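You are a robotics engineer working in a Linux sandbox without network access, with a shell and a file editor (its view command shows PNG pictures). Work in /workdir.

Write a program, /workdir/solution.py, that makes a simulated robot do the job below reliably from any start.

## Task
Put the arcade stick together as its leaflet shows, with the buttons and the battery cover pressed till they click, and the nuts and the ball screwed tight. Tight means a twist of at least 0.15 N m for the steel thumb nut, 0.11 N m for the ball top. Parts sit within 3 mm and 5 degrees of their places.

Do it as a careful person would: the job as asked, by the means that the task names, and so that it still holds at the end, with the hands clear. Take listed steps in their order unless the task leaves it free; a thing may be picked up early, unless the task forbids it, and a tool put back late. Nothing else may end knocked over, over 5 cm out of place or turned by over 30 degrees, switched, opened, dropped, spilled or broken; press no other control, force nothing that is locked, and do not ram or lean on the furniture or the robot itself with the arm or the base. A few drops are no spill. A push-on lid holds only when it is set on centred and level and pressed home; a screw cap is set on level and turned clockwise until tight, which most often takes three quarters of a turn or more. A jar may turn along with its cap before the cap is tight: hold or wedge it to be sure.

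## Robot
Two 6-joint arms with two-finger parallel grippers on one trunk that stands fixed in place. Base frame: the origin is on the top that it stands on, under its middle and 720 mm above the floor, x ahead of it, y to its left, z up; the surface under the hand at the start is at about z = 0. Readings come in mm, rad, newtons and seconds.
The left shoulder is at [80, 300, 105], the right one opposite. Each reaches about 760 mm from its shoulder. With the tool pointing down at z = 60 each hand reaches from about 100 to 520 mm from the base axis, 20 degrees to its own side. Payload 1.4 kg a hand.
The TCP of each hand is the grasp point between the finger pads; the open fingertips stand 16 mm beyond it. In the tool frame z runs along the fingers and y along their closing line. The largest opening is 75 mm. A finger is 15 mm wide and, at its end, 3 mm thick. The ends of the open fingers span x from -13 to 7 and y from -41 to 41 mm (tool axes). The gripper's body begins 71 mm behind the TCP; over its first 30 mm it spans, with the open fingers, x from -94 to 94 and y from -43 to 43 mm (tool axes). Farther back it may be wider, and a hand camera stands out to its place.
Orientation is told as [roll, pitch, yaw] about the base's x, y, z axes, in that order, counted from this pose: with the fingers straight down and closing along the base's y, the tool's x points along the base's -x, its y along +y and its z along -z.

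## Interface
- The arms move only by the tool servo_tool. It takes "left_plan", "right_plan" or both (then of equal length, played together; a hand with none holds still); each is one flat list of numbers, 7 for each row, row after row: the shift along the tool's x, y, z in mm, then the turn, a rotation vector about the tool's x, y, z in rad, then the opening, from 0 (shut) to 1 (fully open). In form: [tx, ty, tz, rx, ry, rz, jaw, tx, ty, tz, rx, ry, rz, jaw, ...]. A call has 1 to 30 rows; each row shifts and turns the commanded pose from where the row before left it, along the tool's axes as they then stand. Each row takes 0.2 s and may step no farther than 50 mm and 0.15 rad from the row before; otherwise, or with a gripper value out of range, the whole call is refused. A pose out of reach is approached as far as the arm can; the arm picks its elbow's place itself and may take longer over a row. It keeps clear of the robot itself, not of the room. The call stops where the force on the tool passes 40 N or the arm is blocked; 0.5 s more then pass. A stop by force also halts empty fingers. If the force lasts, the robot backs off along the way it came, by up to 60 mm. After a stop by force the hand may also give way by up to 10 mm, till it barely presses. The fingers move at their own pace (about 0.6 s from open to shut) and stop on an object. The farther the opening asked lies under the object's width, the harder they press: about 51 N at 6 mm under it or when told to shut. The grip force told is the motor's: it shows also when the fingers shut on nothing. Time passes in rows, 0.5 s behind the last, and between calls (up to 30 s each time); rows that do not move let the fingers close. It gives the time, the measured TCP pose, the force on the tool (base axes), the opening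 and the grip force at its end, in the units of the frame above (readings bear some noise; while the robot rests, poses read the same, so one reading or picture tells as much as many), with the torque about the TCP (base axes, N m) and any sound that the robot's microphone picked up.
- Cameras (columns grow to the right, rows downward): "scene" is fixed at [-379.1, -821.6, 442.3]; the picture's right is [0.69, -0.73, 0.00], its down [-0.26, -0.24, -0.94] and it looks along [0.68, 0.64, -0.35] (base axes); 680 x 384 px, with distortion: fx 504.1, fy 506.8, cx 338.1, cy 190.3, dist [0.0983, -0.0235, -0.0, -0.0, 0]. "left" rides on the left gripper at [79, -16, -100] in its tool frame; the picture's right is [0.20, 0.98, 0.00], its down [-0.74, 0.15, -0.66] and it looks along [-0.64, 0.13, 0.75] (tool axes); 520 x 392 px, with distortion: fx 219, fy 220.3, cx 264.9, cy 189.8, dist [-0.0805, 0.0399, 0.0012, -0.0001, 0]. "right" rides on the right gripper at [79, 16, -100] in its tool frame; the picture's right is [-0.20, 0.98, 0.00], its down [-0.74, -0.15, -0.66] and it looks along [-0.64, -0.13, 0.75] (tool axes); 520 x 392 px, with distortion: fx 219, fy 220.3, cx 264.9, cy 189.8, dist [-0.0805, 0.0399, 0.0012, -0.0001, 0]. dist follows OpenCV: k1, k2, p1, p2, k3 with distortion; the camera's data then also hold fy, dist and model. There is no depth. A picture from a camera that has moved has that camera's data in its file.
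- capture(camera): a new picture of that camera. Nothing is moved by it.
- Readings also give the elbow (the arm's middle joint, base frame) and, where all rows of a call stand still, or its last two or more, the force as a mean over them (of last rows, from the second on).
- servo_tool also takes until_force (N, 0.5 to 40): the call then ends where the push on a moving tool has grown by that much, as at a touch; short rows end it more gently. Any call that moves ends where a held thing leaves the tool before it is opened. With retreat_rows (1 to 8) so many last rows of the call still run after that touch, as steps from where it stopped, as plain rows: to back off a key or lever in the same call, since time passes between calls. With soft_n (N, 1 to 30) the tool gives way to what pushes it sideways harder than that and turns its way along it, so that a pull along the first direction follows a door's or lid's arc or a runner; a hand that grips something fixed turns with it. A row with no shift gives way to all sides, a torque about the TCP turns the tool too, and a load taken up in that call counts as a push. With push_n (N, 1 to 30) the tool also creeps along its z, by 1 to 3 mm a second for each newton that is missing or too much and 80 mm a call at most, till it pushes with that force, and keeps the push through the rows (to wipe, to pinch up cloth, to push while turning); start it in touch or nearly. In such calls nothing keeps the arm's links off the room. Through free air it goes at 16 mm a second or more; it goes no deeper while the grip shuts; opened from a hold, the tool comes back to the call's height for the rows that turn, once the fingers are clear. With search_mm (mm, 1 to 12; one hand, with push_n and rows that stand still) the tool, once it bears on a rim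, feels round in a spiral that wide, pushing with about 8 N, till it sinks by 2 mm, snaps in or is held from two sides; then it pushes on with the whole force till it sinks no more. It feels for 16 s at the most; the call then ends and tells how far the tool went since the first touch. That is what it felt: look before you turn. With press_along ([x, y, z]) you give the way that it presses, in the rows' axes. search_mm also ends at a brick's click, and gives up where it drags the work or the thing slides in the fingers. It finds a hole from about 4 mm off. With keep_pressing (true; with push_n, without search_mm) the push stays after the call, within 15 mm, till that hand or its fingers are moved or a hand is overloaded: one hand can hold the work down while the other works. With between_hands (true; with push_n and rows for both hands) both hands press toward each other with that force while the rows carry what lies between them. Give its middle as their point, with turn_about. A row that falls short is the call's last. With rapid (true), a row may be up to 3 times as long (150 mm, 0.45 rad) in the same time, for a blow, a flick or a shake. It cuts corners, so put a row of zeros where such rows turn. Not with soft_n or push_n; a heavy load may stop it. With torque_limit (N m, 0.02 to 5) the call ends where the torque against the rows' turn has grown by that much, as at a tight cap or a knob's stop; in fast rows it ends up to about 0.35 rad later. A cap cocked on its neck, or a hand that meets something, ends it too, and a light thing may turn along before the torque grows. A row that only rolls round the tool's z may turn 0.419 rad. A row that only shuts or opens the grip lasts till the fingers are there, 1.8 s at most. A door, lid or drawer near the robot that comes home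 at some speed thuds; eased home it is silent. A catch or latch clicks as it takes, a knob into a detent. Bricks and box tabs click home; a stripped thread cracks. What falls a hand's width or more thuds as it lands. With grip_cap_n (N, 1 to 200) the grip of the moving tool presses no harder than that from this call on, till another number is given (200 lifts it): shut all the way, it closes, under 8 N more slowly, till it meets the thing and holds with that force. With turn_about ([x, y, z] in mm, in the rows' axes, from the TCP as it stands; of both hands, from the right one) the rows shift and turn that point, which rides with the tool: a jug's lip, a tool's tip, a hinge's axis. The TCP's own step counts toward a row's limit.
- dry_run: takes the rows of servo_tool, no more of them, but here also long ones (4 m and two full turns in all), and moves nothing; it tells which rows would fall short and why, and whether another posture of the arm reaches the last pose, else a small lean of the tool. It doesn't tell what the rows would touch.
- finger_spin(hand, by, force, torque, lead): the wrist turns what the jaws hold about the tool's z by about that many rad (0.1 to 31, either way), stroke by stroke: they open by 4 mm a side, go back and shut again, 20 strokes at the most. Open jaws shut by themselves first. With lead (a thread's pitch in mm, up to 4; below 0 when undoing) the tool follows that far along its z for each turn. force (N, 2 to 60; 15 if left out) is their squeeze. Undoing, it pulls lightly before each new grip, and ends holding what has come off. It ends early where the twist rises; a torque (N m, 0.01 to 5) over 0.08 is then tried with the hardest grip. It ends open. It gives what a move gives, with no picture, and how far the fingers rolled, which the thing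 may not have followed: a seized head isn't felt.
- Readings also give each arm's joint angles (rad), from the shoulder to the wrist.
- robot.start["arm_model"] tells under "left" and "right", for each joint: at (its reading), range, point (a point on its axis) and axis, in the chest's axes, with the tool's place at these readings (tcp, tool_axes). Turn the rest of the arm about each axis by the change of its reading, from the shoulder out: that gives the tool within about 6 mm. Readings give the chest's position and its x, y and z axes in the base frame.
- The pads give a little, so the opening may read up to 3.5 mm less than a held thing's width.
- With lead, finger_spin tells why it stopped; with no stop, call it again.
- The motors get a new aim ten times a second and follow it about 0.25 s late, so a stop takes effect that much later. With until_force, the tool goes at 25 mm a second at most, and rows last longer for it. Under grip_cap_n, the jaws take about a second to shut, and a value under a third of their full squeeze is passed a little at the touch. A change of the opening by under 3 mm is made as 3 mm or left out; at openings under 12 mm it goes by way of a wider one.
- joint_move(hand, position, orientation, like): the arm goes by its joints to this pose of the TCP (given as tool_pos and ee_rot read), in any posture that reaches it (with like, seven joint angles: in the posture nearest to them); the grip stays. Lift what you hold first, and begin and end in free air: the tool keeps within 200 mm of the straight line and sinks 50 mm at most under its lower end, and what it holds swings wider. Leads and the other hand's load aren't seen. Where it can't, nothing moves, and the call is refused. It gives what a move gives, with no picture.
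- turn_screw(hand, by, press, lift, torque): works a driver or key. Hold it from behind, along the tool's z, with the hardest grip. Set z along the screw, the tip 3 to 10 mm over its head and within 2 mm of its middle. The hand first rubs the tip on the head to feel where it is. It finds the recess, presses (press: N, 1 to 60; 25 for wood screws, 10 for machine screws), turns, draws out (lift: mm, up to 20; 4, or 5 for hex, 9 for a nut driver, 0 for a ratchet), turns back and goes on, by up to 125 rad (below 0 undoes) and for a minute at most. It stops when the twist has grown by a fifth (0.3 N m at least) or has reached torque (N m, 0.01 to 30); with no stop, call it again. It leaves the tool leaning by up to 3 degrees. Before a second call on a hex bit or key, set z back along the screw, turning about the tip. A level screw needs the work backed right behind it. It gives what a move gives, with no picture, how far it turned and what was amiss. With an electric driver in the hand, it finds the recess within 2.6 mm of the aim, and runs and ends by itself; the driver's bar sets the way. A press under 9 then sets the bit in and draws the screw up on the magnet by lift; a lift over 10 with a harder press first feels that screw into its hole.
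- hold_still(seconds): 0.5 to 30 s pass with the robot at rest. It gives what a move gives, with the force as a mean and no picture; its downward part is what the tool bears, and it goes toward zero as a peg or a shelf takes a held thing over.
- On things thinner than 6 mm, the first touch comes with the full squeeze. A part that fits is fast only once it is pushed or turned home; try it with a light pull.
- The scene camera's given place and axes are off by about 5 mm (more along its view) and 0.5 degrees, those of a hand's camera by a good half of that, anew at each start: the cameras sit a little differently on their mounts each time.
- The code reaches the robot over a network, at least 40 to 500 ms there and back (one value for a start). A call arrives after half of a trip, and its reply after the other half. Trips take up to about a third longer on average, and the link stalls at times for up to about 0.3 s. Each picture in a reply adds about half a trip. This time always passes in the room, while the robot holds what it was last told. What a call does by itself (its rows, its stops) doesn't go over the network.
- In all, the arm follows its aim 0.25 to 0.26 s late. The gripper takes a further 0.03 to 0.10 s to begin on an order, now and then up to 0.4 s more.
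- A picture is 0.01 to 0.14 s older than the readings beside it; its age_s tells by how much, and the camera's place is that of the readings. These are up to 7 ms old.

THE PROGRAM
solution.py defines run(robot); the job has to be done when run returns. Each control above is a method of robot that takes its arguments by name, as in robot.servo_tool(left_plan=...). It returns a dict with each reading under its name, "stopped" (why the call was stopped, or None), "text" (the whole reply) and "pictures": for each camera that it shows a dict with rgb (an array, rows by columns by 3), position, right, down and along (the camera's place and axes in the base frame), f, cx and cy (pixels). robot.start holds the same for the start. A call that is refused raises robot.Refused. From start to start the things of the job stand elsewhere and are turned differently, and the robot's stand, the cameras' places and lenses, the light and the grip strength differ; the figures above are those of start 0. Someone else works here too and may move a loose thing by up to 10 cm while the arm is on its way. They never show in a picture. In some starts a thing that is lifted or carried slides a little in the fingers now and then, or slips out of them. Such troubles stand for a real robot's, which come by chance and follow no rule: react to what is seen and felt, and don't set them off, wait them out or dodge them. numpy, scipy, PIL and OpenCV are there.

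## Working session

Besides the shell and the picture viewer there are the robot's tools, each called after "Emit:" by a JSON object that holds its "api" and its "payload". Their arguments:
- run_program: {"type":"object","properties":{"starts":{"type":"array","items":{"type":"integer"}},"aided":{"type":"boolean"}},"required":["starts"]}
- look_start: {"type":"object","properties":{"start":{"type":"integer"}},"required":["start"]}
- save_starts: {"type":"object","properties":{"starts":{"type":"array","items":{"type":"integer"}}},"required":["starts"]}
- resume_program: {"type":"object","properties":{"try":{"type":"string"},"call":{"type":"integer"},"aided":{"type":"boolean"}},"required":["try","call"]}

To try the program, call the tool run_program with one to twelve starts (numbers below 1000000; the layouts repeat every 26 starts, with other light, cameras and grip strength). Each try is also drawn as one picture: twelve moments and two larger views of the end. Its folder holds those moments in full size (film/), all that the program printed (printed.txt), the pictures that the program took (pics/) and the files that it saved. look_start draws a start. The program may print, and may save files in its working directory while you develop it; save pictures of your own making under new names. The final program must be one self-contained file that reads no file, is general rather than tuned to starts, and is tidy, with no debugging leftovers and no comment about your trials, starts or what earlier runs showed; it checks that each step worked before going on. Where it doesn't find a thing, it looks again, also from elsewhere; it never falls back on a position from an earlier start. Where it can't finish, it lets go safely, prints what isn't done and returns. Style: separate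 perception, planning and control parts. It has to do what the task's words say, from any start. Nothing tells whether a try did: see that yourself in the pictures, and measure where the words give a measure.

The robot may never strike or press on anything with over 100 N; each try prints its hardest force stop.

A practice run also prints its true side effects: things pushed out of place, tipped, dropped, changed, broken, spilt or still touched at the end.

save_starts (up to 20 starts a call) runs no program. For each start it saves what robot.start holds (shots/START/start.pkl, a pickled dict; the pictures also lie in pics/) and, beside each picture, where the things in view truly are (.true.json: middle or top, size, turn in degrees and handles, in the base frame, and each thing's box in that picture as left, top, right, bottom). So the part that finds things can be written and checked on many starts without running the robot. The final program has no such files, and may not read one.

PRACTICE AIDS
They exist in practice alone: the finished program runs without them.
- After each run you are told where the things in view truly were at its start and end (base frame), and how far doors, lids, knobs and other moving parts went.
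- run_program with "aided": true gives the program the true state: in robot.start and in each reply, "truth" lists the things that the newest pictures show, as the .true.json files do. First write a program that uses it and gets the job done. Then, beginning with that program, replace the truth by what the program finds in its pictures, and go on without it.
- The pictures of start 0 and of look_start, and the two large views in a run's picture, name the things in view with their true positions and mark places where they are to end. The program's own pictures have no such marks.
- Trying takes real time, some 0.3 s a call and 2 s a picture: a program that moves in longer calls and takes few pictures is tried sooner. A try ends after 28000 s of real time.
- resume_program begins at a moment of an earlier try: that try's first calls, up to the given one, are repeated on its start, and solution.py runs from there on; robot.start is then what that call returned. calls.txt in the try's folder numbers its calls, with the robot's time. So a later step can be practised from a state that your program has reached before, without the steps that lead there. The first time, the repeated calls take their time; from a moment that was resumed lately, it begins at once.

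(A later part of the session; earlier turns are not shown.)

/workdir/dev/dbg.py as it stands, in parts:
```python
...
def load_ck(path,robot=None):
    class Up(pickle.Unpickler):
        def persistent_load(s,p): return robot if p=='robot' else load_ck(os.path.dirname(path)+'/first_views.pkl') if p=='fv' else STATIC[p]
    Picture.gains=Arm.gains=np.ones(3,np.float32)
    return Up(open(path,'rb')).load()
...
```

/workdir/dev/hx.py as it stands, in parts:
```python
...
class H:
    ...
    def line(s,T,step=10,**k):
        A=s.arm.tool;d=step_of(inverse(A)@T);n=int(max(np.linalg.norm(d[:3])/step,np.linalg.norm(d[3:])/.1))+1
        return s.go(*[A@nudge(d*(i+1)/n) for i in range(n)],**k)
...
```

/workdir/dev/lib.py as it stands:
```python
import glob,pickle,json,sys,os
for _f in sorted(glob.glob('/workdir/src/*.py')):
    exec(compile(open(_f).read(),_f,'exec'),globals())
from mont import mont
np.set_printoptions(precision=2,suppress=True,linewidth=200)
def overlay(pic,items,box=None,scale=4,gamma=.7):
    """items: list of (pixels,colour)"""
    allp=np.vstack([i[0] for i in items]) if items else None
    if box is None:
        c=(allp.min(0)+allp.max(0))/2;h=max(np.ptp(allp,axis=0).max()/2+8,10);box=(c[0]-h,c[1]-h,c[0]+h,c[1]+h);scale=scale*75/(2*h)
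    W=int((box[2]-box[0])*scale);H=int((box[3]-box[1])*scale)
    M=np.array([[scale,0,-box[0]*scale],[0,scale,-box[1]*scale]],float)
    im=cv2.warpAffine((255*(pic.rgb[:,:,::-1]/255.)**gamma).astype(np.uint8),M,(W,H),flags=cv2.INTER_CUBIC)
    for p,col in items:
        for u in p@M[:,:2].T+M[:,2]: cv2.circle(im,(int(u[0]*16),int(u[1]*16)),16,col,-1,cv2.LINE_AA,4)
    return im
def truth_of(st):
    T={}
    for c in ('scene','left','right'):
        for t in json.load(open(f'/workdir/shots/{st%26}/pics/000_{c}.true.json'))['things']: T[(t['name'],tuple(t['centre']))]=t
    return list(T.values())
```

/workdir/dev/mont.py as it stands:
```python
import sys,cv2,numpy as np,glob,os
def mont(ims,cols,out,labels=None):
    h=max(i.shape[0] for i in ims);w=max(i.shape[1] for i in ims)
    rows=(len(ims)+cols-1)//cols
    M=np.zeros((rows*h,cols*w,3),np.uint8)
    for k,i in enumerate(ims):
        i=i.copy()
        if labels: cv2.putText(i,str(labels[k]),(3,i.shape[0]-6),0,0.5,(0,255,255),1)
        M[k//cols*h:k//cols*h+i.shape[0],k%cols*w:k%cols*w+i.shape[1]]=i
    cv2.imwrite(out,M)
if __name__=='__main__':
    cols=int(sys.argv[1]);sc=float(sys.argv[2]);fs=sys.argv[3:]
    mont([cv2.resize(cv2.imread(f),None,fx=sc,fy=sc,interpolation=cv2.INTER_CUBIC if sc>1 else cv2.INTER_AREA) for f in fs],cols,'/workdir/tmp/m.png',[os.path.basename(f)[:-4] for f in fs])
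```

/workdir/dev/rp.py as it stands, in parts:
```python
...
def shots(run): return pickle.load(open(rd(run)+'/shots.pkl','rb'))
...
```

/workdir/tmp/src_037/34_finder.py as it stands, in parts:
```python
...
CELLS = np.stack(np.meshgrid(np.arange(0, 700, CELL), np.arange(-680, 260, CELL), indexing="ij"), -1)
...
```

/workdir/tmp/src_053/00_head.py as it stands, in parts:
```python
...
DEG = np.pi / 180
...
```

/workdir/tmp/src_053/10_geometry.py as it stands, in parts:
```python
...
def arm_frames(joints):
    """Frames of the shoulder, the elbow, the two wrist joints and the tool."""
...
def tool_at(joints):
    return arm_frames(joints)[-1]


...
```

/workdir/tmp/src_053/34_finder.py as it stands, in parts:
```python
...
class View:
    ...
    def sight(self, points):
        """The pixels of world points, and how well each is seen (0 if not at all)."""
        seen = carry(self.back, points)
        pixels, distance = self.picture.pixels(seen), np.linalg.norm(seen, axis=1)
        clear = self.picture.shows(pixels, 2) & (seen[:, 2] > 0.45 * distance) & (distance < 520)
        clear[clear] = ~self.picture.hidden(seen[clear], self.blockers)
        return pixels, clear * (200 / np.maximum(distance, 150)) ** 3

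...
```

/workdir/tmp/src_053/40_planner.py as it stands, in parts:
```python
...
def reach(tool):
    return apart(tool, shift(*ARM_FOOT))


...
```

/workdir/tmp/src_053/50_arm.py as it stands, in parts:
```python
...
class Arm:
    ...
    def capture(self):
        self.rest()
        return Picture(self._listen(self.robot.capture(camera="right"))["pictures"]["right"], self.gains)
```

```bash
cd /workdir && grep -n "" runs/053_start241/debug.txt | sed -n 90,240p | grep -v "^[0-9]*:    #\|shot #\|  case " | cut -c1-420; echo ------; grep -n "" runs/053_start312/debug.txt | sed -n 60,260p | grep -v "shot #\|  case " | cut -c1-260 | head -110
```

```text
115:  FALL traces [] 0
116:  TROUBLE the battery pack is not in sight
121:  stock 15 / 16
125:  stock 15 / 16
129:  stock 15 / 16
133:  stock 15 / 16
137:  stock 15 / 16
141:  stock 15 / 16
145:  stock 15 / 16
149:  stock 15 / 16
153:  stock 15 / 16
157:  stock 16 / 16 NEW battery pack [  94. -500.] 0.69;
159:  may_pass True #149 r 218 42.0
160:  grasp at [  94. -500.] roll -83 lean -0 clear 64 strain 0.0 r 203 foot 49 skew 0 off [-0. -0.] 
163:  stock 16 / 16 battery pack d [ 2.1 -0.2];
164:  may_pass True #153 r 219 42.0
165:  grasp at [  96. -501.] roll -85 lean -0 clear 65 strain 0.0 r 204 foot 49 skew 0 off [0. 0.] 
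168:  stock 16 / 16 battery pack d [-0.7 -0.2];
170:  settled 1.3 -1.5
172:  settled 1.4 -0.5
175:  grasped [-0.09  0.02 37.79] axis [ 0.1 -0.1] 0.69
180:  held same
184:  held same
186:  settled 0.4 -1.7
188:  feel_in False
192:  held same
195:  settled 0.5 -1.0
197:  feel_in False
201:  held same
205:  settled 0.8 -0.2
207:  feel_in False
211:  held same
217:  settled 0.8 -0.6
219:  feel_in False
223:  held same
229:  settled 1.4 -0.4
231:  feel_in False
235:  held same
------
60:  stock 16 / 16 NEW joystick unit [ 407. -235.] 0.96; NEW white button [ 471. -508.] 1.00; NEW blue button [ 294. -463.] 1.00; NEW dust washer [245.  -7.] 1.00; NEW purple button [ 430. -414.] 0.99; NEW ball top [392. -47.] 0.99; NEW white button [ 316. -51
61:=== 0 battery pack t 92.5
62:CHECKPOINT ck_0 call 60
63:    #61 t113 n1 tcp [ 290.3 -218.1  120.1] y-70 F [-0.8  1.  -0.5] Mz -0.01 w 42.2 g 0.0  
64:  may_pass True #62 r 209 42.0
65:  grasp at [ 116. -498.] roll -51 lean -0 clear 49 strain 0.0 r 206 foot 49 skew 0 off [-0.  0.] 
66:    #63 t117 n12 tcp [ 115.9 -500.   148.6] y-125 F [0.8 0.8 0. ] Mz -0.01 w 42.2 g 0.0  
68:  stock 16 / 16 battery pack d [0.4 1. ];
69:  may_pass True #66 r 208 42.0
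70:  grasp at [ 117. -497.] roll -52 lean -0 clear 50 strain 0.0 r 205 foot 48 skew 0 off [0. 0.] 
71:    #67 t122 n6 tcp [ 117.7 -497.1   55.4] y-125 F [-1.1 -0.3  1.3] Mz 0.0 w 42.2 g 0.0  
73:  stock 16 / 16 battery pack d [1.3 0.5];
74:    #70 t125 n1 tcp [ 117.8 -496.    48.6] y-125 F [-0.3 -0.8  1.4] Mz -0.02 w 42.2 g 0.1  
75:  settled 0.6 0.3
76:    #72 t128 n2 tcp [ 118.2 -496.7   39.1] y-125 F [ 0.1 -1.3  1.2] Mz 0.01 w 42.2 g 0.0  
77:  settled 0.4 0.3
78:    #74 t131 n1 tcp [ 118.4 -495.8   37.6] y-125 F [-1.1 -0.9  2.7] Mz -0.03 w 29.6 g 40.7 {'grip_cap_n': 40.0} 
80:  grasped [-1.23 -0.66 37.61] axis [ 0.1 -0. ] 0.92
81:    #77 t134 n3 tcp [ 118.6 -496.4   51.9] y-125 F [ 0.6 -0.8 -2.3] Mz 0.0 w 29.6 g 40.7  
82:    #79 t137 n34 tcp [ 119.2 -496.2  135.9] y-125 F [-1.   0.6 -1.2] Mz 0.01 w 0.0 g 4.4  ['stopped in row 4 (right hand): the held thing left the tool; the commanded pose is now the measured one']
83:  TROUBLE the battery pack slipped out of the fingers
84:  TRUTH scene [('arcade stick case', [242.0, -205.0, 32.0], [0.0, 65.0], -84.0, 0), ('battery pack', [143.0, -514.0, 15.0], [0.0, 30.0], -131.0, 90), ('battery cover', [224.0, -448.0, 7.0], [0.0, 14.0], -80.0, 0)]
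85:  TRUTH right [('arcade stick case', [242.0, -205.0, 32.0], [0.0, 65.0], -84.0, 0), ('battery pack', [143.0, -514.0, 15.0], [0.0, 30.0], -131.0, 90), ('battery cover', [224.0, -448.0, 7.0], [0.0, 14.0], -80.0, 0)]
86:    #82 t140 n1 tcp [ 118.4 -497.3  146.3] y-125 F [ 0.   1.1 -1.4] Mz -0.03 w 0.0 g 4.3  
87:CHECKPOINT ck_r1 call 83
88:    #84 t144 n9 tcp [ 210.6 -379.9  156.2] y-90 F [-0.5  0.7 -0.2] Mz 0.03 w 0.0 g 4.1  
90:    #87 t150 n16 tcp [ 257.9 -415.   155.2] y-5 F [-0.6 -0.1 -1.1] Mz 0.0 w 0.0 g 4.4  
92:    #90 t155 n11 tcp [ 347.3 -378.   155.8] y-70 F [-3.5  1.2 -2.8] Mz 0.01 w 0.0 g 4.4  
94:    #93 t160 n10 tcp [ 364.7 -423.3  157.1] y-12 F [-1.3  0.5 -0.7] Mz 0.02 w 0.0 g 4.2  
96:    #96 t164 n8 tcp [ 257.7 -267.1  156.8] y10 F [-0.2 -0.2  0.2] Mz 0.01 w 0.0 g 4.7  
98:    #99 t168 n6 tcp [ 376.5 -234.1  156.7] y12 F [-2.2 -0.9 -0.7] Mz 0.01 w 0.0 g 4.3  
100:    #102 t172 n7 tcp [323.2 -79.2 157. ] y20 F [-0.1  0.9 -0.3] Mz 0.0 w 0.0 g 4.6  
102:    #106 t179 n11 tcp [286.1 -72.4 152.4] y85 F [1.6 2.  0.2] Mz 0.02 w 0.0 g 4.6  
104:    #109 t183 n10 tcp [188.5 -97.  153.8] y23 F [-0.3 -0.5 -0.8] Mz 0.01 w 0.0 g 4.4  
106:    #112 t189 n12 tcp [ 187.2 -113.7  155.1] y95 F [ 0.2 -0.1  0.2] Mz -0.02 w 0.0 g 4.3  
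118:  FALL traces [[135, -524, 0]] 1
119:    #116 t207 n37 tcp [ 167.  -523.3  147.5] y-176 F [ 0.1 -1.1 -0.1] Mz 0.0 w 0.0 g 5.2  
121:    #119 t212 n12 tcp [ 142.6 -495.1  146.6] y-107 F [ 0.3  0.4 -0.3] Mz 0.01 w 0.0 g 4.5  
123:    #122 t218 n12 tcp [ 111.2 -504.5  146.7] y-37 F [ 0.2 -0.4  0.8] Mz -0.03 w 0.0 g 4.1  
125:    #125 t223 n12 tcp [ 109.4 -540.9  148. ] y33 F [-0.2 -0.9  0.4] Mz 0.03 w 0.0 g 4.2  
127:  FALL near [ 135. -524.    0.] views 4 -> [ 138.9 -516.2   14.6] tilt 90 s 0.91 #127
128:  FALL seen [ 138.9 -516.2   14.6] tilt 90 s 0.91
129:    #128 t256 n1 tcp [ 109.5 -540.5  148.1] y33 F [ 0.2 -1.   1.2] Mz 0.0 w 68.3 g 0.1  
130:  may_pass True #129 r 234 68.28178983408725
131:  FALL waist lean 30 rel 60 roll 29 open 68
132:    #130 t261 n15 tcp [ 143.2 -520.8   67. ] y-40 F [-1.5  0.7  0.1] Mz 0.01 w 68.3 g 0.0  
133:    #132 t264 n4 tcp [ 141.4 -519.1   51.1] y-40 F [0.3 0.8 0.7] Mz -0.01 w 68.3 g 0.1  
134:  settled 1.8 0.8
135:    #134 t267 n6 tcp [ 146.5 -528.8   26.8] y-40 F [0.3 0.2 2.2] Mz 0.0 w 68.3 g 0.1  ['the right forearm leant on something, up to 7 N']
136:    #137 t272 n5 tcp [ 146.2 -527.3   25.4] y-41 F [ 0.5 -0.1  3.6] Mz -0.01 w 68.3 g 0.0  ['the right forearm leant on something, up to 13 N']
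137:    #139 t275 n4 tcp [ 145.9 -526.9   24.8] y-41 F [-1.6  0.8  4.1] Mz -0.01 w 68.3 g 0.0  ['the right forearm leant on something, up to 16 N']
138:    #141 t278 n4 tcp [ 145.3 -526.    23.8] y-41 F [-0.1  1.2  4.7] Mz 0.02 w 68.3 g 0.2  ['the right forearm leant on something, up to 20 N']
139:  settled 7.2 3.2
140:    #143 t281 n1 tcp [ 145.3 -525.6   23.7] y-41 F [-1.   1.1  6.8] Mz 0.01 w 53.7 g 38.8 {'grip_cap_n': 40.0} ['the right forearm leant on something, up to 20 N']
141:    #144 t282 n3 tcp [ 144.1 -523.5   30.4] y-40 F [-0.8  2.   0.8] Mz 0.04 w 53.7 g 38.8  ['the right forearm leant on something, up to 19 N']
142:    #147 t293 n34 tcp [324.3   4.   36. ] y130 F [ 3.3 -1.4 12.9] Mz -0.06 w 53.7 g 37.9  
143:    #150 t298 n6 tcp [324.9  10.5  34.6] y132 F [-0.9 -2.3 13. ] Mz 0.02 w 53.7 g 38.1  
144:    #151 t299 n1 tcp [324.1  10.3  34.9] y133 F [-0.2 -1.8  9.5] Mz -0.04 w 53.7 g 38.8  
145:    #152 t301 n1 tcp [321.7   2.9  15.5] y132 F [-0.2 -0.3  1.3] Mz 0.0 w 67.7 g 0.7  
146:    #153 t302 n3 tcp [318.9  -0.4  16.4] y132 F [-2.5 -0.9  0.4] Mz -0.04 w 67.7 g 0.3  
147:  FALL put [318.8  11.3  21.5] tilt 20 s 1.00
148:  TRUTH scene [('arcade stick case', [242.0, -205.0, 32.0], [0.0, 65.0], -84.0, 0), ('battery pack', [326.0, 8.0, 17.0], [0.0, 33.0], 47.0, 0), ('battery cover', [224.0, -448.0, 7.0], [0.0, 14.0], -80.0, 0)]
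149:  TRUTH right [('arcade stick case', [242.0, -205.0, 32.0], [0.0, 65.0], -84.0, 0), ('battery pack', [326.0, 8.0, 17.0], [0.0, 33.0], 47.0, 0)]
150:    #158 t313 n32 tcp [303.2  33.7 126.6] y-54 F [-1.4 -1.6 -2.8] Mz 0.01 w 54.1 g 36.0  
152:    #161 t318 n12 tcp [290.    3.1 142.4] y16 F [-0.1 -0.2 -0.4] Mz -0.01 w 54.1 g 35.5  
154:    #164 t323 n12 tcp [315.1 -17.9 140.9] y85 F [-1.5 -2.4 -1.4] Mz 0.01 w 54.1 g 35.4  
156:    #167 t328 n12 tcp [343.3   1.4 141.6] y156 F [ 1.1  2.1 -1.1] Mz -0.01 w 54.1 g 36.3  
158:  FALL near [319.  11.   0.] views 4 -> [316.8  36.9  31. ] tilt 149 s 0.21 #169
159:  FALL seen None
160:CHECKPOINT ck_r2 call 169
161:    #170 t365 n20 tcp [321.7 -75.7 150.3] y21 F [0.9 0.5 0. ] Mz 0.01 w 54.1 g 35.1  
163:    #173 t370 n11 tcp [286.6 -73.  150. ] y85 F [ 0.2 -0.4 -0.8] Mz 0.03 w 54.1 g 35.0  
165:    #176 t375 n10 tcp [186.2 -95.3 153.2] y24 F [ 0.4  1.  -0.8] Mz 0.02 w 54.1 g 35.5  
167:    #179 t380 n12 tcp [ 186.1 -116.6  153.5] y96 F [-0.4 -1.  -1.6] Mz 0.01 w 54.1 g 35.1  
169:    #182 t386 n14 tcp [ 255.5 -265.2  152.7] y11 F [-0.9  0.3 -1.5] Mz -0.01 w 54.1 g 34.9  
171:    #185 t393 n19 tcp [ 207.8 -380.   153.7] y-90 F [ 0.  -0.3 -0.7] Mz -0.02 w 54.1 g 35.1  
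173:    #188 t399 n16 tcp [ 258.6 -415.7  152.5] y-6 F [-0.8  0.1 -1.1] Mz -0.04 w 53.7 g 34.5  
175:    #191 t404 n11 tcp [ 346.3 -376.1  153.3] y-70 F [-1.8  0.4 -2.2] Mz 0.02 w 53.7 g 34.7  
177:    #194 t408 n10 tcp [ 364.9 -425.3  153. ] y-12 F [ 1.3 -1.8  0. ] Mz 0.02 w 53.7 g 33.9  
179:    #197 t413 n7 tcp [ 375.6 -232.   150.4] y12 F [-1.5 -0.8 -2.8] Mz 0.01 w 53.7 g 33.7  
191:  FALL traces [[228, -56, 0], [366, -26, 0], [288, 34, 0], [414, -20, 0], [276, -17, 0], [474, -221, 0], [288, -269, 46], [144, -443, 0]] 20
192:    #200 t424 n10 tcp [208.  -33.7 144.5] y-50 F [ 0.5  0.4 -0.9] Mz 0.0 w 53.7 g 34.1  
194:    #203 t429 n12 tcp [202.7 -66.6 145.4] y20 F [ 0.6  0.8 -0.7] Mz 0.0 w 53.7 g 34.6  
196:    #206 t434 n12 tcp [229.2 -85.7 144.7] y90 F [-0.6 -1.5 -2.2] Mz 0.0 w 53.7 g 34.2  
198:    #209 t439 n12 tcp [256.5 -68.8 144. ] y160 F [ 0.6 -0.3 -2.2] Mz -0.03 w 53.7 g 34.1  
200:  FALL near [228. -56.   0.] views 4 -> [257.  -67.5  30. ] tilt 121 s 0.18 #211
201:  FALL seen None
202:    #213 t479 n31 tcp [348.7  -0.3 145.6] y-63 F [-0.6  0.  -0.9] Mz -0.01 w 53.7 g 34.3  
204:    #216 t484 n12 tcp [338.  -30.2 146. ] y6 F [ 1.9  1.1 -0.7] Mz 0.0 w 53.7 g 34.8  
206:    #219 t490 n12 tcp [360.4 -57.2 143.8] y76 F [-0.6  0.7 -1.5] Mz 0.0 w 53.7 g 34.1  
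208:    #222 t495 n12 tcp [392.4 -45.  141.7] y146 F [-0.4 -0.6 -0.9] Mz -0.05 w 53.7 g 34.4  
210:  FALL near [366. -26.   0.] views 4 -> [393.  -33.4  32.2] tilt 134 s 0.26 #224
211:  FALL seen None
212:    #225 t533 n28 tcp [269.4  55.2 141.9] y-49 F [-1.  -2.3 -2.7] Mz -0.01 w 53.7 g 33.1  
214:    #228 t538 n12 tcp [262.5  22.4 146.7] y20 F [1.1 2.3 0.1] Mz -0.01 w 53.7 g 33.8  
216:    #231 t544 n12 tcp [286.9   2.9 145.7] y90 F [ 0.2  0.5 -0.6] Mz 0.02 w 53.7 g 33.7  
218:    #234 t549 n12 tcp [318.5  23.3 141.8] y160 F [1.9 2.3 0. ] Mz -0.04 w 53.7 g 33.6  
220:  FALL near [288.  34.   0.] views 4 -> [294.8  56.2  36.3] tilt 122 s 0.21 #236
221:  FALL seen None
222:    #238 t587 n32 tcp [400.4   8.9 146.2] y-66 F [ 0.9  1.5 -0.4] Mz 0.03 w 53.7 g 33.4  
224:    #241 t592 n12 tcp [382.4 -24.2 145.4] y3 F [-0.8  0.4 -0.9] Mz 0.01 w 53.7 g 33.5  
226:    #244 t597 n12 tcp [404.7 -51.8 146.7] y73 F [1.7 0.9 1.1] Mz 0.02 w 53.7 g 34.2  
228:    #247 t603 n12 tcp [436.  -40.8 139.6] y143 F [-1.2 -1.  -1.6] Mz 0.02 w 53.7 g 34.1  
230:  FALL near [414. -20.   0.] views 4 -> [442.2 -21.3  31.4] tilt 131 s 0.19 #249
231:  FALL seen None
232:    #250 t640 n28 tcp [257.9   4.7 144. ] y-52 F [-1.2 -0.6 -1.7] Mz 0.0 w 53.7 g 33.7  
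234:    #253 t645 n12 tcp [246.5 -29.1 146.8] y17 F [-0.3  0.  -0.8] Mz -0.05 w 53.7 g 33.3  
236:    #256 t651 n12 tcp [274.4 -49.6 148.1] y87 F [-0.6 -0.3 -1.6] Mz -0.06 w 53.7 g 33.7  
238:    #259 t656 n12 tcp [304.3 -29.7 143.3] y157 F [-1.  -0.6 -1.3] Mz -0.07 w 53.7 g 33.6  
240:  FALL near [276. -17.   0.] views 4 -> [261.1  -4.3  30.3] tilt 134 s 0.23 #261
```

```bash
cd /workdir && grep -l "leant" runs/*/debug.txt | while read f; do echo $f $(grep -c leant $f); grep leant $f | head -2 | cut -c1-210; done | tail -60; head -c 1500 runs/053_start312/calls.txt
```

```text
runs/040_start15/debug.txt 11
    #275 t512 n32 tcp [ 191.1 -479.2   57.8] y-123 F [0.7 1.5 2.4] Mz 0.01 w 37.6 g 33.2  ['the right forearm leant on something, up to 11 N']
    #278 t517 n6 tcp [ 192.6 -491.9   42. ] y-122 F [-0.2  1.3  5.6] Mz 0.01 w 37.6 g 33.2  ['the right forearm leant on something, up to 19 N']
runs/045_start115/debug.txt 1057
    #246 t443 n13 tcp [  -7.3 -133.2  147.5] y72 F [ 0.4  0.1 -0.4] Mz -0.04 w 0.0 g 16.3  ['the right forearm leant on something, up to 19 N']
    #249 t447 n14 tcp [  11.2 -146.1  158. ] y97 F [ 3.4 -4.6 -1.1] Mz -0.02 w 0.0 g 15.6  ["right hand out of reach, approached as far as the arm can: row 7 (row 7: the arm would meet the robot's body; short b
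runs/053_start312/debug.txt 6
    #134 t267 n6 tcp [ 146.5 -528.8   26.8] y-40 F [0.3 0.2 2.2] Mz 0.0 w 68.3 g 0.1  ['the right forearm leant on something, up to 7 N']
    #137 t272 n5 tcp [ 146.2 -527.3   25.4] y-41 F [ 0.5 -0.1  3.6] Mz -0.01 w 68.3 g 0.0  ['the right forearm leant on something, up to 13 N']
1 3.0 s servo_tool
2 4.4 s hold_still
3 7.9 s servo_tool
4 9.2 s hold_still
5 9.6 s capture
6 11.5 s servo_tool
7 12.8 s hold_still
8 14.2 s hold_still
9 14.5 s capture
10 17.3 s servo_tool
11 18.6 s hold_still
12 19.1 s capture
13 20.7 s servo_tool
14 22.1 s hold_still
15 22.4 s capture
16 24.5 s servo_tool
17 25.9 s hold_still
18 26.2 s capture
19 28.1 s servo_tool
20 29.4 s hold_still
21 30.8 s hold_still
22 31.1 s capture
23 33.2 s servo_tool
24 34.5 s hold_still
25 35.9 s hold_still
26 36.3 s capture
27 39.1 s servo_tool
28 40.5 s hold_still
29 40.8 s capture
30 43.7 s servo_tool
31 45.1 s hold_still
32 45.5 s capture
33 48.5 s servo_tool
34 49.9 s hold_still
35 50.2 s capture
36 57.2 s servo_tool
37 58.5 s hold_still
38 59.0 s capture
39 62.0 s servo_tool
40 63.4 s hold_still
41 63.8 s capture
42 66.3 s servo_tool
43 67.7 s hold_still
44 68.0 s capture
45 70.4 s servo_tool
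46 71.8 s hold_still
47 73.1 s hold_still
48 73.5 s capture
49 77.6 s servo_tool
50 79.0 s hold_still
51 79.3 s capture
52 81.4 s servo_tool
53 82.9 s hold_still
54 83.2 s capture
55 85.4 s servo_tool
56 86.9 s hold_still
57 87.2 s capture
58 91.2 s servo_tool
59 92.5 s hold_still
60 92.9 s capture
61 113.0 s servo_tool
62 113.4 s dry_run
63 116.7 s servo_tool
64 118.0 s hold_still
65 118.4 s capture
66 120.0 s dry_run
67 122.2 s servo_tool
68 123.6 s hold_still
69 123.9 s capture
70 125.2 s servo_tool
71 126.6 s hold_still
72 127.9 s servo_tool
73 129.3 s hold_still
74 130.9 s servo_tool
75 132.3 s h
```

```bash
cd /workdir && cat > dev/t60.py <<'E'
from lib import *
import glob
R=[]
for f in sorted(glob.glob('/workdir/runs/05*/shots.pkl')+glob.glob('/workdir/runs/04*/shots.pkl')):
    try: S=pickle.load(open(f,'rb'))
    except Exception as e: continue
    for s in S:
        q=s['stance']['joints'];T=tool_at(q);W=arm_frames(q)[3]
        R.append((*(q/DEG),T[2,3],reach(T),reach(W),W[2,3],f.split('/')[-2],s['n']))
print(len(R))
R.sort(key=lambda r:-r[2])
for r in R[:25]: print(np.round(r[:10]),r[10:])
print()
R.sort(key=lambda r:r[1])
for r in R[:15]: print(np.round(r[:10]),r[10:])
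E
cd dev && OMP_NUM_THREADS=1 python t60.py
```

```text
8481
[-56. -39. 156.  29. 109.  25.  37. 205. 141. 194.] ('045_start128', 545)
[ 30. -31. 151.  58.  89.  26.  21.  98. 130. 188.] ('041_start2', 153)
[-58. -25. 148.  20. 111.  24.  50. 259. 190. 203.] ('041_start3', 279)
[-54. -22. 148.  19. 115.  27.  43. 263. 198. 196.] ('041_start3', 243)
[ 22. -22. 147.  56.  89. -44.  18. 122. 155. 184.] ('041_start13', 108)
[ 22. -21. 147.  56.  89. -44.  19. 123. 156. 185.] ('053_start273', 116)
[ 22. -22. 147.  56.  89. -44.  21. 124. 155. 187.] ('052_start299', 126)
[ 30. -32. 146.  64.  89.  25.  42.  99. 131. 209.] ('041_start2', 138)
[-67. -17. 144.  12.  80. -15.  49. 299. 222. 202.] ('043_start0', 342)
[-22. -27. 144.  64.  91. -77.  43. 139. 144. 208.] ('045_start112', 74)
[-61. -23. 144.  40.  55. -54.  48. 219. 181. 205.] ('041_start0', 1136)
[-37. -16. 143.  56.  89.  34.  21. 133. 175. 184.] ('041_start10', 119)
[-107.  -22.  143.   47.   51.  -70.   47.  208.  177.  203.] ('041_start6', 183)
[ 23. -24. 143.  62.  89. -44.  41. 123. 155. 207.] ('053_start273', 109)
[ 22. -23. 142.  62.  89. -44.  41. 125. 157. 207.] ('052_start299', 111)
[ 22. -23. 142.  62.  89. -44.  41. 124. 157. 207.] ('041_start13', 101)
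[-87. -17. 142.  54.  51. -84.  38. 194. 180. 195.] ('045_start128', 512)
[ -26.  -16.  142.   55.   82. -107.   20.  192.  181.  191.] ('053_start255', 120)
[-45. -15. 141.  21.  65. -29.  45. 284. 225. 200.] ('041_start0', 1169)
[-13. -15. 141.  54. 114.  87.  19. 184. 185. 188.] ('045_start119', 91)
[ -26.  -16.  141.   56.   82. -107.   21.  192.  182.  191.] ('045_start125', 120)
[-21. -28. 141.  68.  92. -76.  58. 138. 144. 223.] ('045_start112', 67)
[-53. -14. 141.  51.  92.  52.  20. 171. 191. 189.] ('053_start204', 113)
[-38. -18. 140.  61.  89.  34.  40. 133. 175. 204.] ('041_start10', 112)
[-50. -11. 140.  52.  92.  59.  17. 175. 197. 184.] ('040_start17', 186)

[  4. -45. 128.  84.  96. -91. 149. 135.  87. 306.] ('045_start119', 714)
[-25. -44. 128.  85.  84.  91. 150. 135.  87. 308.] ('045_start119', 704)
[-17. -40. 124.  85.  87.  28. 151. 100. 102. 320.] ('045_start119', 707)
[ -4. -39. 124.  85.  93. -29. 151. 101. 104. 320.] ('045_start119', 710)
[-56. -39. 156.  29. 109.  25.  37. 205. 141. 194.] ('045_start128', 545)
[ 34. -36. 121.  86.  94.  30. 156. 106. 115. 327.] ('041_start2', 114)
[ 32. -35. 127.  67. 102.  33. 134. 169. 142. 303.] ('041_start6', 52)
[ 32. -35. 127.  66. 102.  33. 132. 170. 143. 302.] ('052_start266', 54)
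[ 31. -35. 127.  66. 101.  30. 134. 170. 144. 303.] ('052_start265', 50)
[-19. -34. 123.  85.  94. -73. 153. 141. 123. 316.] ('045_start112', 63)
[ 31. -34. 127.  66. 102.  30. 133. 171. 145. 303.] ('052_start317', 53)
[ 35. -34. 126.  66. 103.  35. 136. 176. 147. 305.] ('053_start312', 54)
[ 34. -34. 126.  65. 104.  32. 139. 178. 148. 307.] ('053_start204', 53)
[ 34. -34. 126.  66. 103.  35. 136. 175. 147. 306.] ('041_start0', 54)
[ 32. -34. 127.  66. 102.  30. 133. 172. 147. 303.] ('041_start5', 53)
```

```bash
cd /workdir && grep -n -B6 -A3 "leant" runs/040_start15/debug.txt | grep -v "shot #\|  case " | cut -c1-200 | head -50; grep -n "^ *#24[0-9] \|^ *#25[0-9] " runs/045_start115/debug.txt | cut -c1-180
```

```text
249-  settled 1.4 -0.5
250-    #268 t498 n6 tcp [ 206.4 -407.8   16.5] y30 F [-1.4  0.   1.6] Mz -0.01 w 53.2 g 0.0  
251-  settled 0.6 -0.8
252-    #270 t501 n1 tcp [ 206.8 -406.2   16.1] y30 F [-0.5 -0.8  0.9] Mz -0.02 w 37.6 g 33.5 {'grip_cap_n': 40.0} 
253-    #271 t502 n3 tcp [ 205.5 -405.4   30.9] y30 F [-1.4  0.3 -1.9] Mz 0.01 w 37.6 g 33.0  
254-  may_pass True #273 r 209 None
255:    #275 t512 n32 tcp [ 191.1 -479.2   57.8] y-123 F [0.7 1.5 2.4] Mz 0.01 w 37.6 g 33.2  ['the right forearm leant on something, up to 11 N']
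256:    #278 t517 n6 tcp [ 192.6 -491.9   42. ] y-122 F [-0.2  1.3  5.6] Mz 0.01 w 37.6 g 33.2  ['the right forearm leant on something, up to 19 N']
257:    #279 t518 n2 tcp [ 193.  -494.6   42.9] y-122 F [ 1.  -0.9  3.3] Mz 0.04 w 37.6 g 33.6  ['the right forearm leant on something, up to 18 N']
258:    #280 t519 n1 tcp [ 193.  -495.    42.1] y-122 F [ 0.5 -2.3  1.4] Mz 0.02 w 51.7 g 0.1  ['the right forearm leant on something, up to 8 N']
259:    #281 t520 n3 tcp [ 192.4 -487.9   56.8] y-122 F [ 0.2 -0.3 -1.1] Mz -0.01 w 51.7 g 0.0  ['the right forearm leant on something, up to 7 N']
260-    #283 t525 n14 tcp [ 222.6 -475.3  147.7] y-159 F [-0.4 -0.3  0. ] Mz 0.03 w 0.0 g 36.6  
262-    #286 t530 n12 tcp [ 194.6 -456.   147.1] y-90 F [-0.1  0.8 -1. ] Mz 0.01 w 0.0 g 36.4  
--
268-    #296 t566 n1 tcp [ 176.1 -509.4  147.1] y51 F [0.5 0.2 0. ] Mz -0.02 w 52.8 g 0.0  
269-  may_pass True #297 r 219 52.470607047829105
270-    #298 t573 n28 tcp [ 208.3 -467.2   62.9] y-120 F [ 0.  -0.2  1.4] Mz 0.01 w 52.8 g 0.0  
271-    #300 t575 n2 tcp [ 209.  -467.5   47.8] y-120 F [-0.9 -0.1  1.7] Mz 0.02 w 52.8 g 0.1  
272-  settled 1.3 -0.7
273:    #302 t578 n6 tcp [ 212.1 -475.7   20.9] y-120 F [ 0.2 -0.4  1.7] Mz -0.02 w 52.8 g 0.1  ['the right forearm leant on something, up to 5 N']
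274:    #304 t581 n3 tcp [ 212.2 -475.1   20.2] y-119 F [0.  0.4 3.2] Mz -0.05 w 52.8 g 0.0  ['the right forearm leant on something, up to 8 N']
275:    #306 t583 n3 tcp [ 212.5 -474.2   20.4] y-120 F [-0.1  0.   3.4] Mz 0.0 w 52.8 g 0.0  ['the right forearm leant on something, up to 9 N']
276:    #308 t586 n3 tcp [ 211.8 -473.6   20.6] y-120 F [0.  0.8 3.6] Mz 0.0 w 52.8 g 0.1  ['the right forearm leant on something, up to 12 N']
277-  settled 6.4 2.0
278:    #310 t589 n1 tcp [ 211.8 -473.5   20.6] y-120 F [0.3 1.  3.8] Mz -0.02 w 37.6 g 36.4 {'grip_cap_n': 40.0} ['the right forearm leant on something, up to 11 N']
279:    #311 t590 n3 tcp [ 208.2 -462.8   31.8] y-120 F [ 0.4  0.  -0.7] Mz 0.03 w 37.6 g 36.6  ['the right forearm leant on something, up to 11 N']
280-  may_pass True #313 r 197 None
281-    #314 t598 n25 tcp [ 180.  -445.7   46.7] y-2 F [-1.1  0.5  6.6] Mz -0.03 w 37.6 g 36.4  
282-    #316 t601 n5 tcp [ 181.  -447.    45.1] y-3 F [-3.6  4.1 14.2] Mz -0.1 w 37.6 g 36.7  
243:    #243 t438 n31 tcp [-30.2 -99.7 147. ] y2 F [-0.4  1.2  1.1] Mz 0.01 w 0.0 g 16.1  
245:    #246 t443 n13 tcp [  -7.3 -133.2  147.5] y72 F [ 0.4  0.1 -0.4] Mz -0.04 w 0.0 g 16.3  ['the right forearm leant on something, up to 19 N']
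247:    #249 t447 n14 tcp [  11.2 -146.1  158. ] y97 F [ 3.4 -4.6 -1.1] Mz -0.02 w 0.0 g 15.6  ["right hand out of reach, approached as far as the arm can: row 7 (row 7: the arm wo
250:    #252 t450 n21 tcp [  -0.9 -119.3  152.4] y99 F [ 1.7 -7.1 -2.3] Mz -0.02 w 0.0 g 15.5  ["right hand out of reach, approached as far as the arm can: row 4 (row 4: the arm wo
256:    #256 t479 n8 tcp [   1.  -121.   154.5] y98 F [ 2.7 -5.4 -1.5] Mz 0.02 w 0.0 g 16.3  ["right hand out of reach, approached as far as the arm can: row 2 (row 2: the arm woul
259:    #259 t482 n14 tcp [   1.  -121.1  154.6] y98 F [ 2.4 -5.1 -2.2] Mz -0.02 w 0.0 g 15.8  ["right hand out of reach, approached as far as the arm can: row 2 (row 2: the arm wo
```

```bash
cd /workdir && ls runs/053_start312/film runs/053_start312/pics | head -30; cat dev/lib.py | head -40; cat dev/sub.py
```

```text
runs/053_start312/film:
00_0s.png
01_120s.png
02_695s.png
03_1376s.png
04_2613s.png
05_3947s.png
06_5373s.png
07_6600s.png
08_8183s.png
09_9498s.png
10_11461s.png
11_12388s.png

runs/053_start312/pics:
000_left.json
000_left.png
000_right.json
000_right.png
000_scene.json
000_scene.png
006_right.json
006_right.png
011_right.json
011_right.png
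014_right.json
014_right.png
018_right.json
018_right.png
022_right.json
import glob,pickle,json,sys,os
for _f in sorted(glob.glob('/workdir/src/*.py')):
    exec(compile(open(_f).read(),_f,'exec'),globals())
from mont import mont
np.set_printoptions(precision=2,suppress=True,linewidth=200)
def overlay(pic,items,box=None,scale=4,gamma=.7):
    """items: list of (pixels,colour)"""
    allp=np.vstack([i[0] for i in items]) if items else None
    if box is None:
        c=(allp.min(0)+allp.max(0))/2;h=max(np.ptp(allp,axis=0).max()/2+8,10);box=(c[0]-h,c[1]-h,c[0]+h,c[1]+h);scale=scale*75/(2*h)
    W=int((box[2]-box[0])*scale);H=int((box[3]-box[1])*scale)
    M=np.array([[scale,0,-box[0]*scale],[0,scale,-box[1]*scale]],float)
    im=cv2.warpAffine((255*(pic.rgb[:,:,::-1]/255.)**gamma).astype(np.uint8),M,(W,H),flags=cv2.INTER_CUBIC)
    for p,col in items:
        for u in p@M[:,:2].T+M[:,2]: cv2.circle(im,(int(u[0]*16),int(u[1]*16)),16,col,-1,cv2.LINE_AA,4)
    return im
def truth_of(st):
    T={}
    for c in ('scene','left','right'):
        for t in json.load(open(f'/workdir/shots/{st%26}/pics/000_{c}.true.json'))['things']: T[(t['name'],tuple(t['centre']))]=t
    return list(T.values())
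def sub(p,*pairs):
    p='/workdir/'+p;s=open(p).read()
    for a,b in zip(pairs[::2],pairs[1::2]):
        assert a in s,(p,a)
        s=s.replace(a,b)
    open(p,'w').write(s)
```

```bash
cd /workdir && grep -n "^14[0-9] \|^13[0-9] " runs/053_start312/calls.txt; cat > solution.py <<'E'
import numpy as np
def run(robot):
    print(robot.start['text'])
    r=robot.capture(camera='scene');print(r['text'][-600:])
    r=robot.capture(camera='right')
    r=robot.hold_still(seconds=0.5);print(r['text'])
E
```

```text
130:130 260.6 s servo_tool
131:131 262.0 s hold_still
132:132 263.6 s servo_tool
133:133 265.1 s hold_still
134:134 267.2 s servo_tool
135:135 268.6 s hold_still
136:136 270.1 s hold_still
137:137 272.0 s servo_tool
138:138 273.4 s hold_still
139:139 275.2 s servo_tool
140:140 276.5 s hold_still
141:141 278.2 s servo_tool
142:142 279.6 s hold_still
143:143 281.0 s servo_tool
144:144 282.5 s servo_tool
145:145 283.9 s hold_still
146:146 291.7 s servo_tool
147:147 293.4 s servo_tool
148:148 294.8 s hold_still
149:149 296.2 s hold_still
```

Emit:
{"api": "resume_program", "payload": {"try": "053_start312", "call": 142}}

```text
start 312: the program ran to its end; ended at 282 s after 3 calls; force stops 0; side effects: mi green is still touched; picture: runs/054_start312/film.png
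truly, at the start (base frame, mm): arcade stick case middle [242.0, -205.0, 32.0], turned -84.0 degrees; joystick unit middle [412.0, -234.0, 38.0], turned -28.0 degrees; shaft sleeve middle [405.0, -120.0, 17.0], turned -68.0 degrees; dust washer middle [250.0, -5.0, 6.0], turned -71.0 degrees; battery pack middle [122.0, -494.0, 17.0], turned -125.0 degrees; battery cover middle [224.0, -448.0, 7.0], turned -80.0 degrees; white arcade button middle [320.0, -514.0, 14.0], turned -89.0 degrees; white arcade button middle [475.0, -505.0, 14.0], turned -83.0 degrees; red arcade button middle [290.0, -395.0, 14.0], turned -93.0 degrees; yellow arcade button middle [359.0, -459.0, 14.0], turned -94.0 degrees; green arcade button middle [356.0, -404.0, 14.0], turned -78.0 degrees; blue arcade button middle [299.0, -460.0, 14.0], turned -95.0 degrees; orange arcade button middle [436.0, -333.0, 14.0], turned -101.0 degrees; purple arcade button middle [435.0, -412.0, 14.0], turned -69.0 degrees; steel thumb nut middle [293.0, 62.0, 5.0], turned -61.0 degrees; steel thumb nut middle [228.0, 64.0, 5.0], turned -93.0 degrees
truly, at the end (base frame, mm): arcade stick case middle [242.0, -205.0, 32.0], turned -84.0 degrees; joystick unit middle [412.0, -234.0, 38.0], turned -28.0 degrees; shaft sleeve middle [405.0, -120.0, 17.0], turned -68.0 degrees; dust washer middle [250.0, -5.0, 6.0], turned -71.0 degrees; battery pack middle [143.0, -514.0, 15.0], turned -131.0 degrees; battery cover middle [224.0, -448.0, 7.0], turned -80.0 degrees; white arcade button middle [320.0, -514.0, 14.0], turned -89.0 degrees; white arcade button middle [475.0, -505.0, 14.0], turned -83.0 degrees; red arcade button middle [290.0, -395.0, 14.0], turned -93.0 degrees; yellow arcade button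 middle [359.0, -459.0, 14.0], turned -94.0 degrees; green arcade button middle [356.0, -404.0, 14.0], turned -78.0 degrees; blue arcade button middle [299.0, -460.0, 14.0], turned -95.0 degrees; orange arcade button middle [436.0, -333.0, 14.0], turned -101.0 degrees; purple arcade button middle [435.0, -412.0, 14.0], turned -69.0 degrees; steel thumb nut middle [293.0, 62.0, 5.0], turned -61.0 degrees; steel thumb nut middle [228.0, 64.0, 5.0], turned -93.0 degrees
clock: 279.6
left_tool_pos: [396.0, 295.0, 115.8]
left_ee_rot: [-0.01, 0.016, 0.005]
left_contact_force: [-1.0, -0.2, 0.1]
left_mean force: [0.13, -0.03, 0.08]
left_wrist_torque: [0.0, 0.02, -0.01]
left_width: 75.1
left_grasp_force: 0.1
left_joint angles: [0.009, 0.436, 0.0, 1.33, 1.391, 1.56, 0.014]
left_elbow: [191.9, 299.0, 344.1]
right_tool_pos: [148.7, -528.2, 27.4]
right_ee_rot: [-0.059, 0.473, -0.768]
right_contact_force: [-0.9, 1.6, 5.7]
right_mean force: [-1.09, 0.88, 5.28]
right_wrist_torque: [-0.13, -0.05, 0.0]
right_width: 68.3
right_grasp_force: 0.1
right_joint angles: [-1.037, 0.534, 0.0, 1.73, 1.321, 1.749, -0.243]
right_elbow: [139.0, -433.0, 331.9]
the right forearm leant on something, up to 20 N
chest position: [0.0, 0.0, 105.1]
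chest axes: [[1.0, 0.0, 0.0002], [0.0, 1.0, -0.0004], [-0.0002, 0.0004, 1.0]]
taken
clock: 282.1
left_tool_pos: [396.0, 295.0, 115.8]
left_ee_rot: [-0.01, 0.016, 0.005]
left_contact_force: [1.0, 0.8, 0.0]
left_mean force: [0.05, -0.3, -0.12]
left_wrist_torque: [0.01, 0.0, -0.01]
left_width: 75.1
left_grasp_force: 0.0
left_joint angles: [0.009, 0.436, 0.0, 1.33, 1.391, 1.56, 0.014]
left_elbow: [191.9, 299.0, 344.1]
right_tool_pos: [148.7, -528.2, 27.4]
right_ee_rot: [-0.059, 0.473, -0.768]
right_contact_force: [-1.1, 1.0, 5.3]
right_mean force: [-1.06, 1.03, 5.46]
right_wrist_torque: [-0.13, -0.05, 0.01]
right_width: 68.3
right_grasp_force: 0.0
right_joint angles: [-1.037, 0.534, 0.0, 1.73, 1.321, 1.749, -0.243]
right_elbow: [139.0, -433.0, 331.9]
the right forearm leant on something, up to 20 N
chest position: [0.0, 0.0, 105.1]
chest axes: [[1.0, 0.0, 0.0002], [0.0, 1.0, -0.0004], [-0.0002, 0.0004, 1.0]]
```

```bash
cd /workdir && ls runs/054_start312/pics | tail; cd runs/054_start312/pics; python -c "
import cv2,glob
f=sorted(glob.glob('*_scene.png'))[-1];print(f)
a=cv2.imread(f);cv2.imwrite('/workdir/tmp/a.png',cv2.resize(a,None,fx=2,fy=2,interpolation=cv2.INTER_CUBIC))"
```

```text
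172_scene.json
172_scene.png
173_right.json
173_right.png
172_scene.png
```

View /workdir/tmp/a.png

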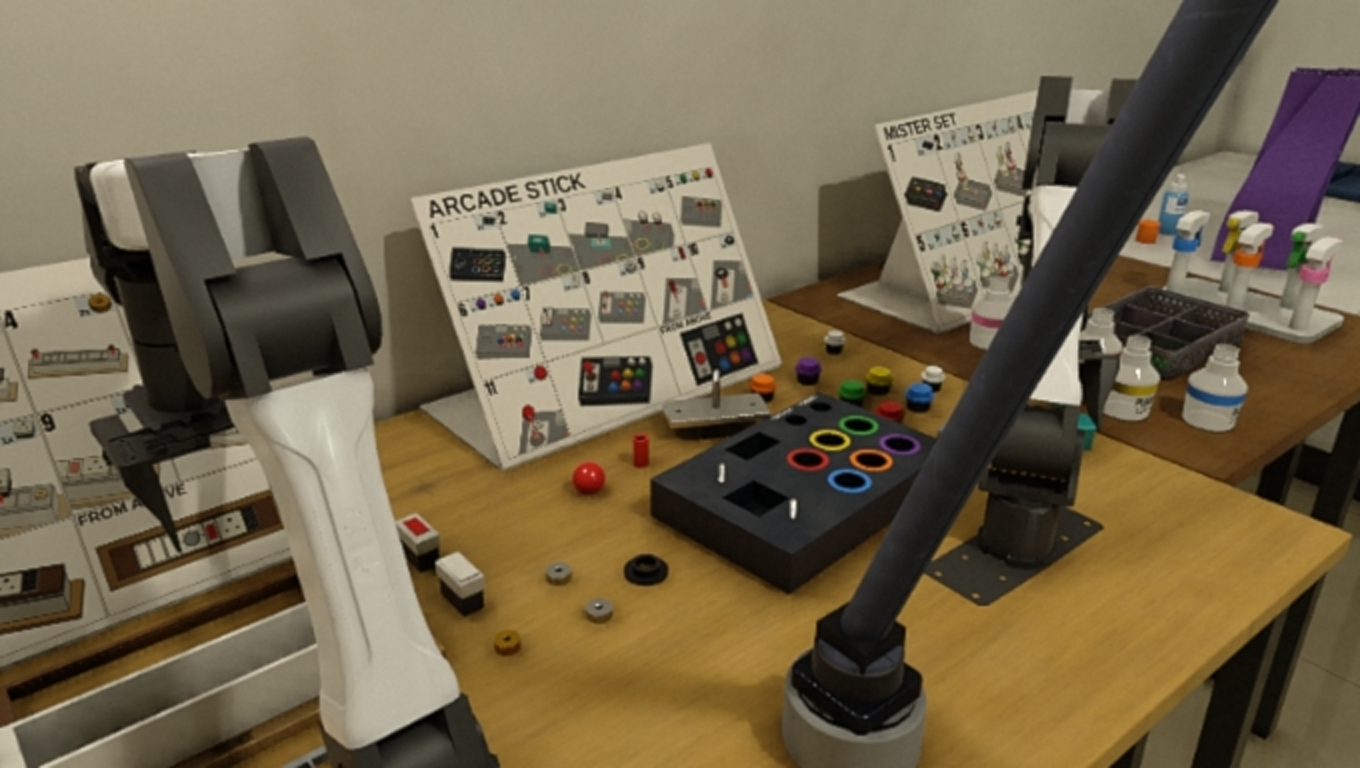

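View /workdir/runs/054_start312/film.png

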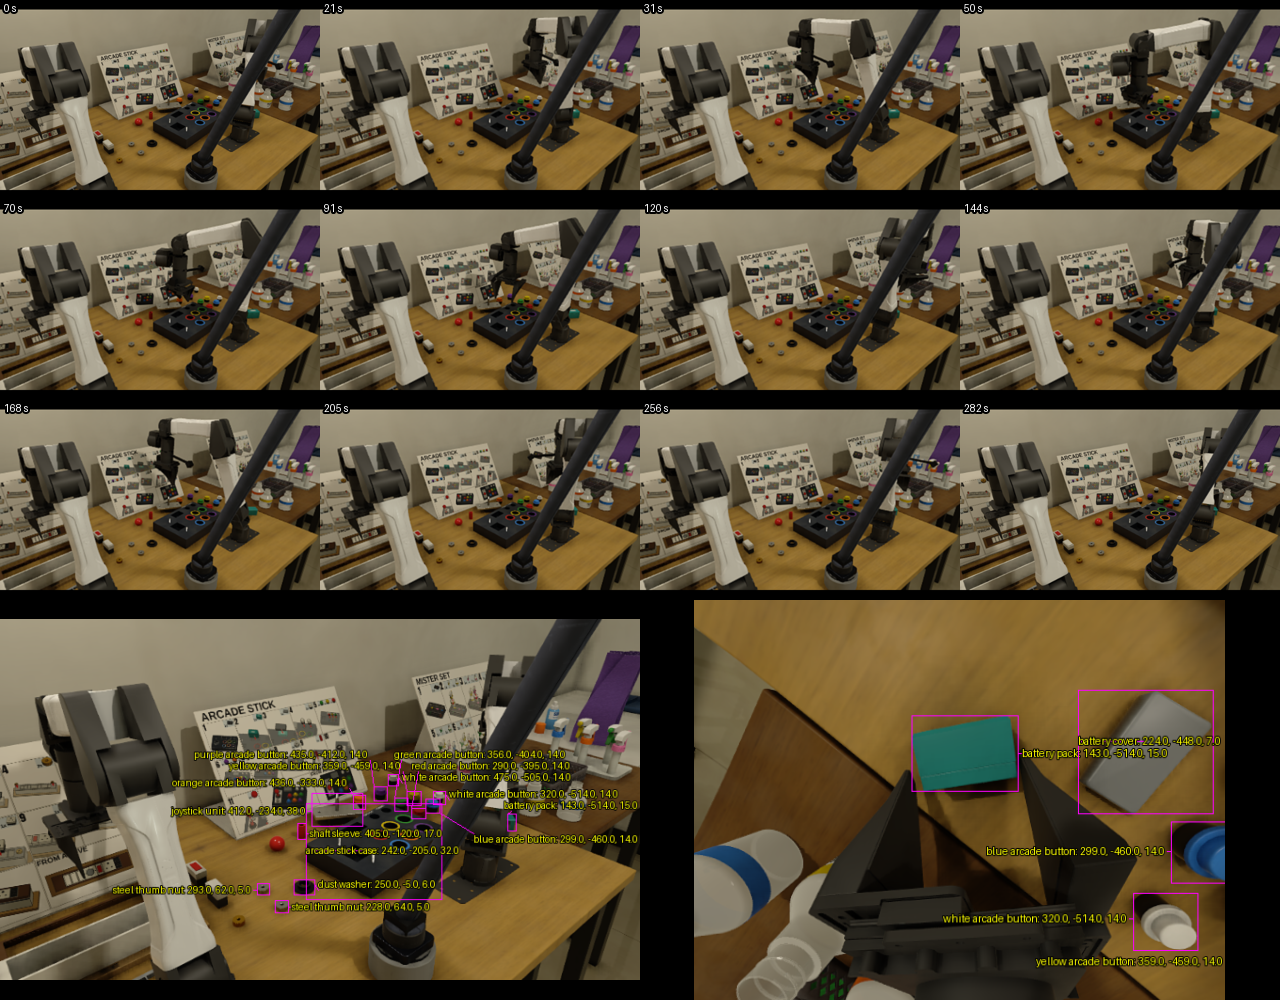

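```bash
cd /workdir/dev && cat > t61.py <<'E'
from dbg import *
import sys
ims=[]
for d in sys.argv[1:]:
    j,n=load_ck(f'/workdir/runs/{d}/ck_0.pkl');s=j.scene
    num=np.zeros(CELLS.shape[:2]+(3,));den=np.zeros(CELLS.shape[:2])
    for v in s.first_views:
        px,w=v.sight(np.c_[CELLS.reshape(-1,2),np.zeros(CELLS.size//2)]);px=np.float32(px).reshape(CELLS.shape);w=w.reshape(den.shape)**3
        num+=cv2.remap(v.picture.rgb,px[...,0],px[...,1],cv2.INTER_LINEAR)*w[...,None];den+=w
    im=(num/(den[...,None]+1e-12))[...,::-1].astype(np.uint8).copy()
    im=cv2.resize(im,None,fx=2,fy=2)
    for x,y,z in s.clutter:
        cv2.circle(im,(int((y+680)/1.5),int(x/1.5)),1,(255-z,z,z),-1)
    cv2.line(im,(int(80/1.5),0),(int(80/1.5),500),(0,0,255),1)
    ims.append(im[::-1,::-1])
cv2.imwrite('/workdir/tmp/a.png',np.vstack([np.hstack(ims[i:i+3]) for i in range(0,len(ims),3)]))
E
ls -d ../runs/053*; OMP_NUM_THREADS=1 python t61.py 053_start312 053_start241 053_start204 053_start255 053_start273 053_start309
```

```text
../runs/053_start204
../runs/053_start220
../runs/053_start231
../runs/053_start241
../runs/053_start250
../runs/053_start255
../runs/053_start272
../runs/053_start273
../runs/053_start306
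../runs/053_start309
../runs/053_start311
../runs/053_start312
```

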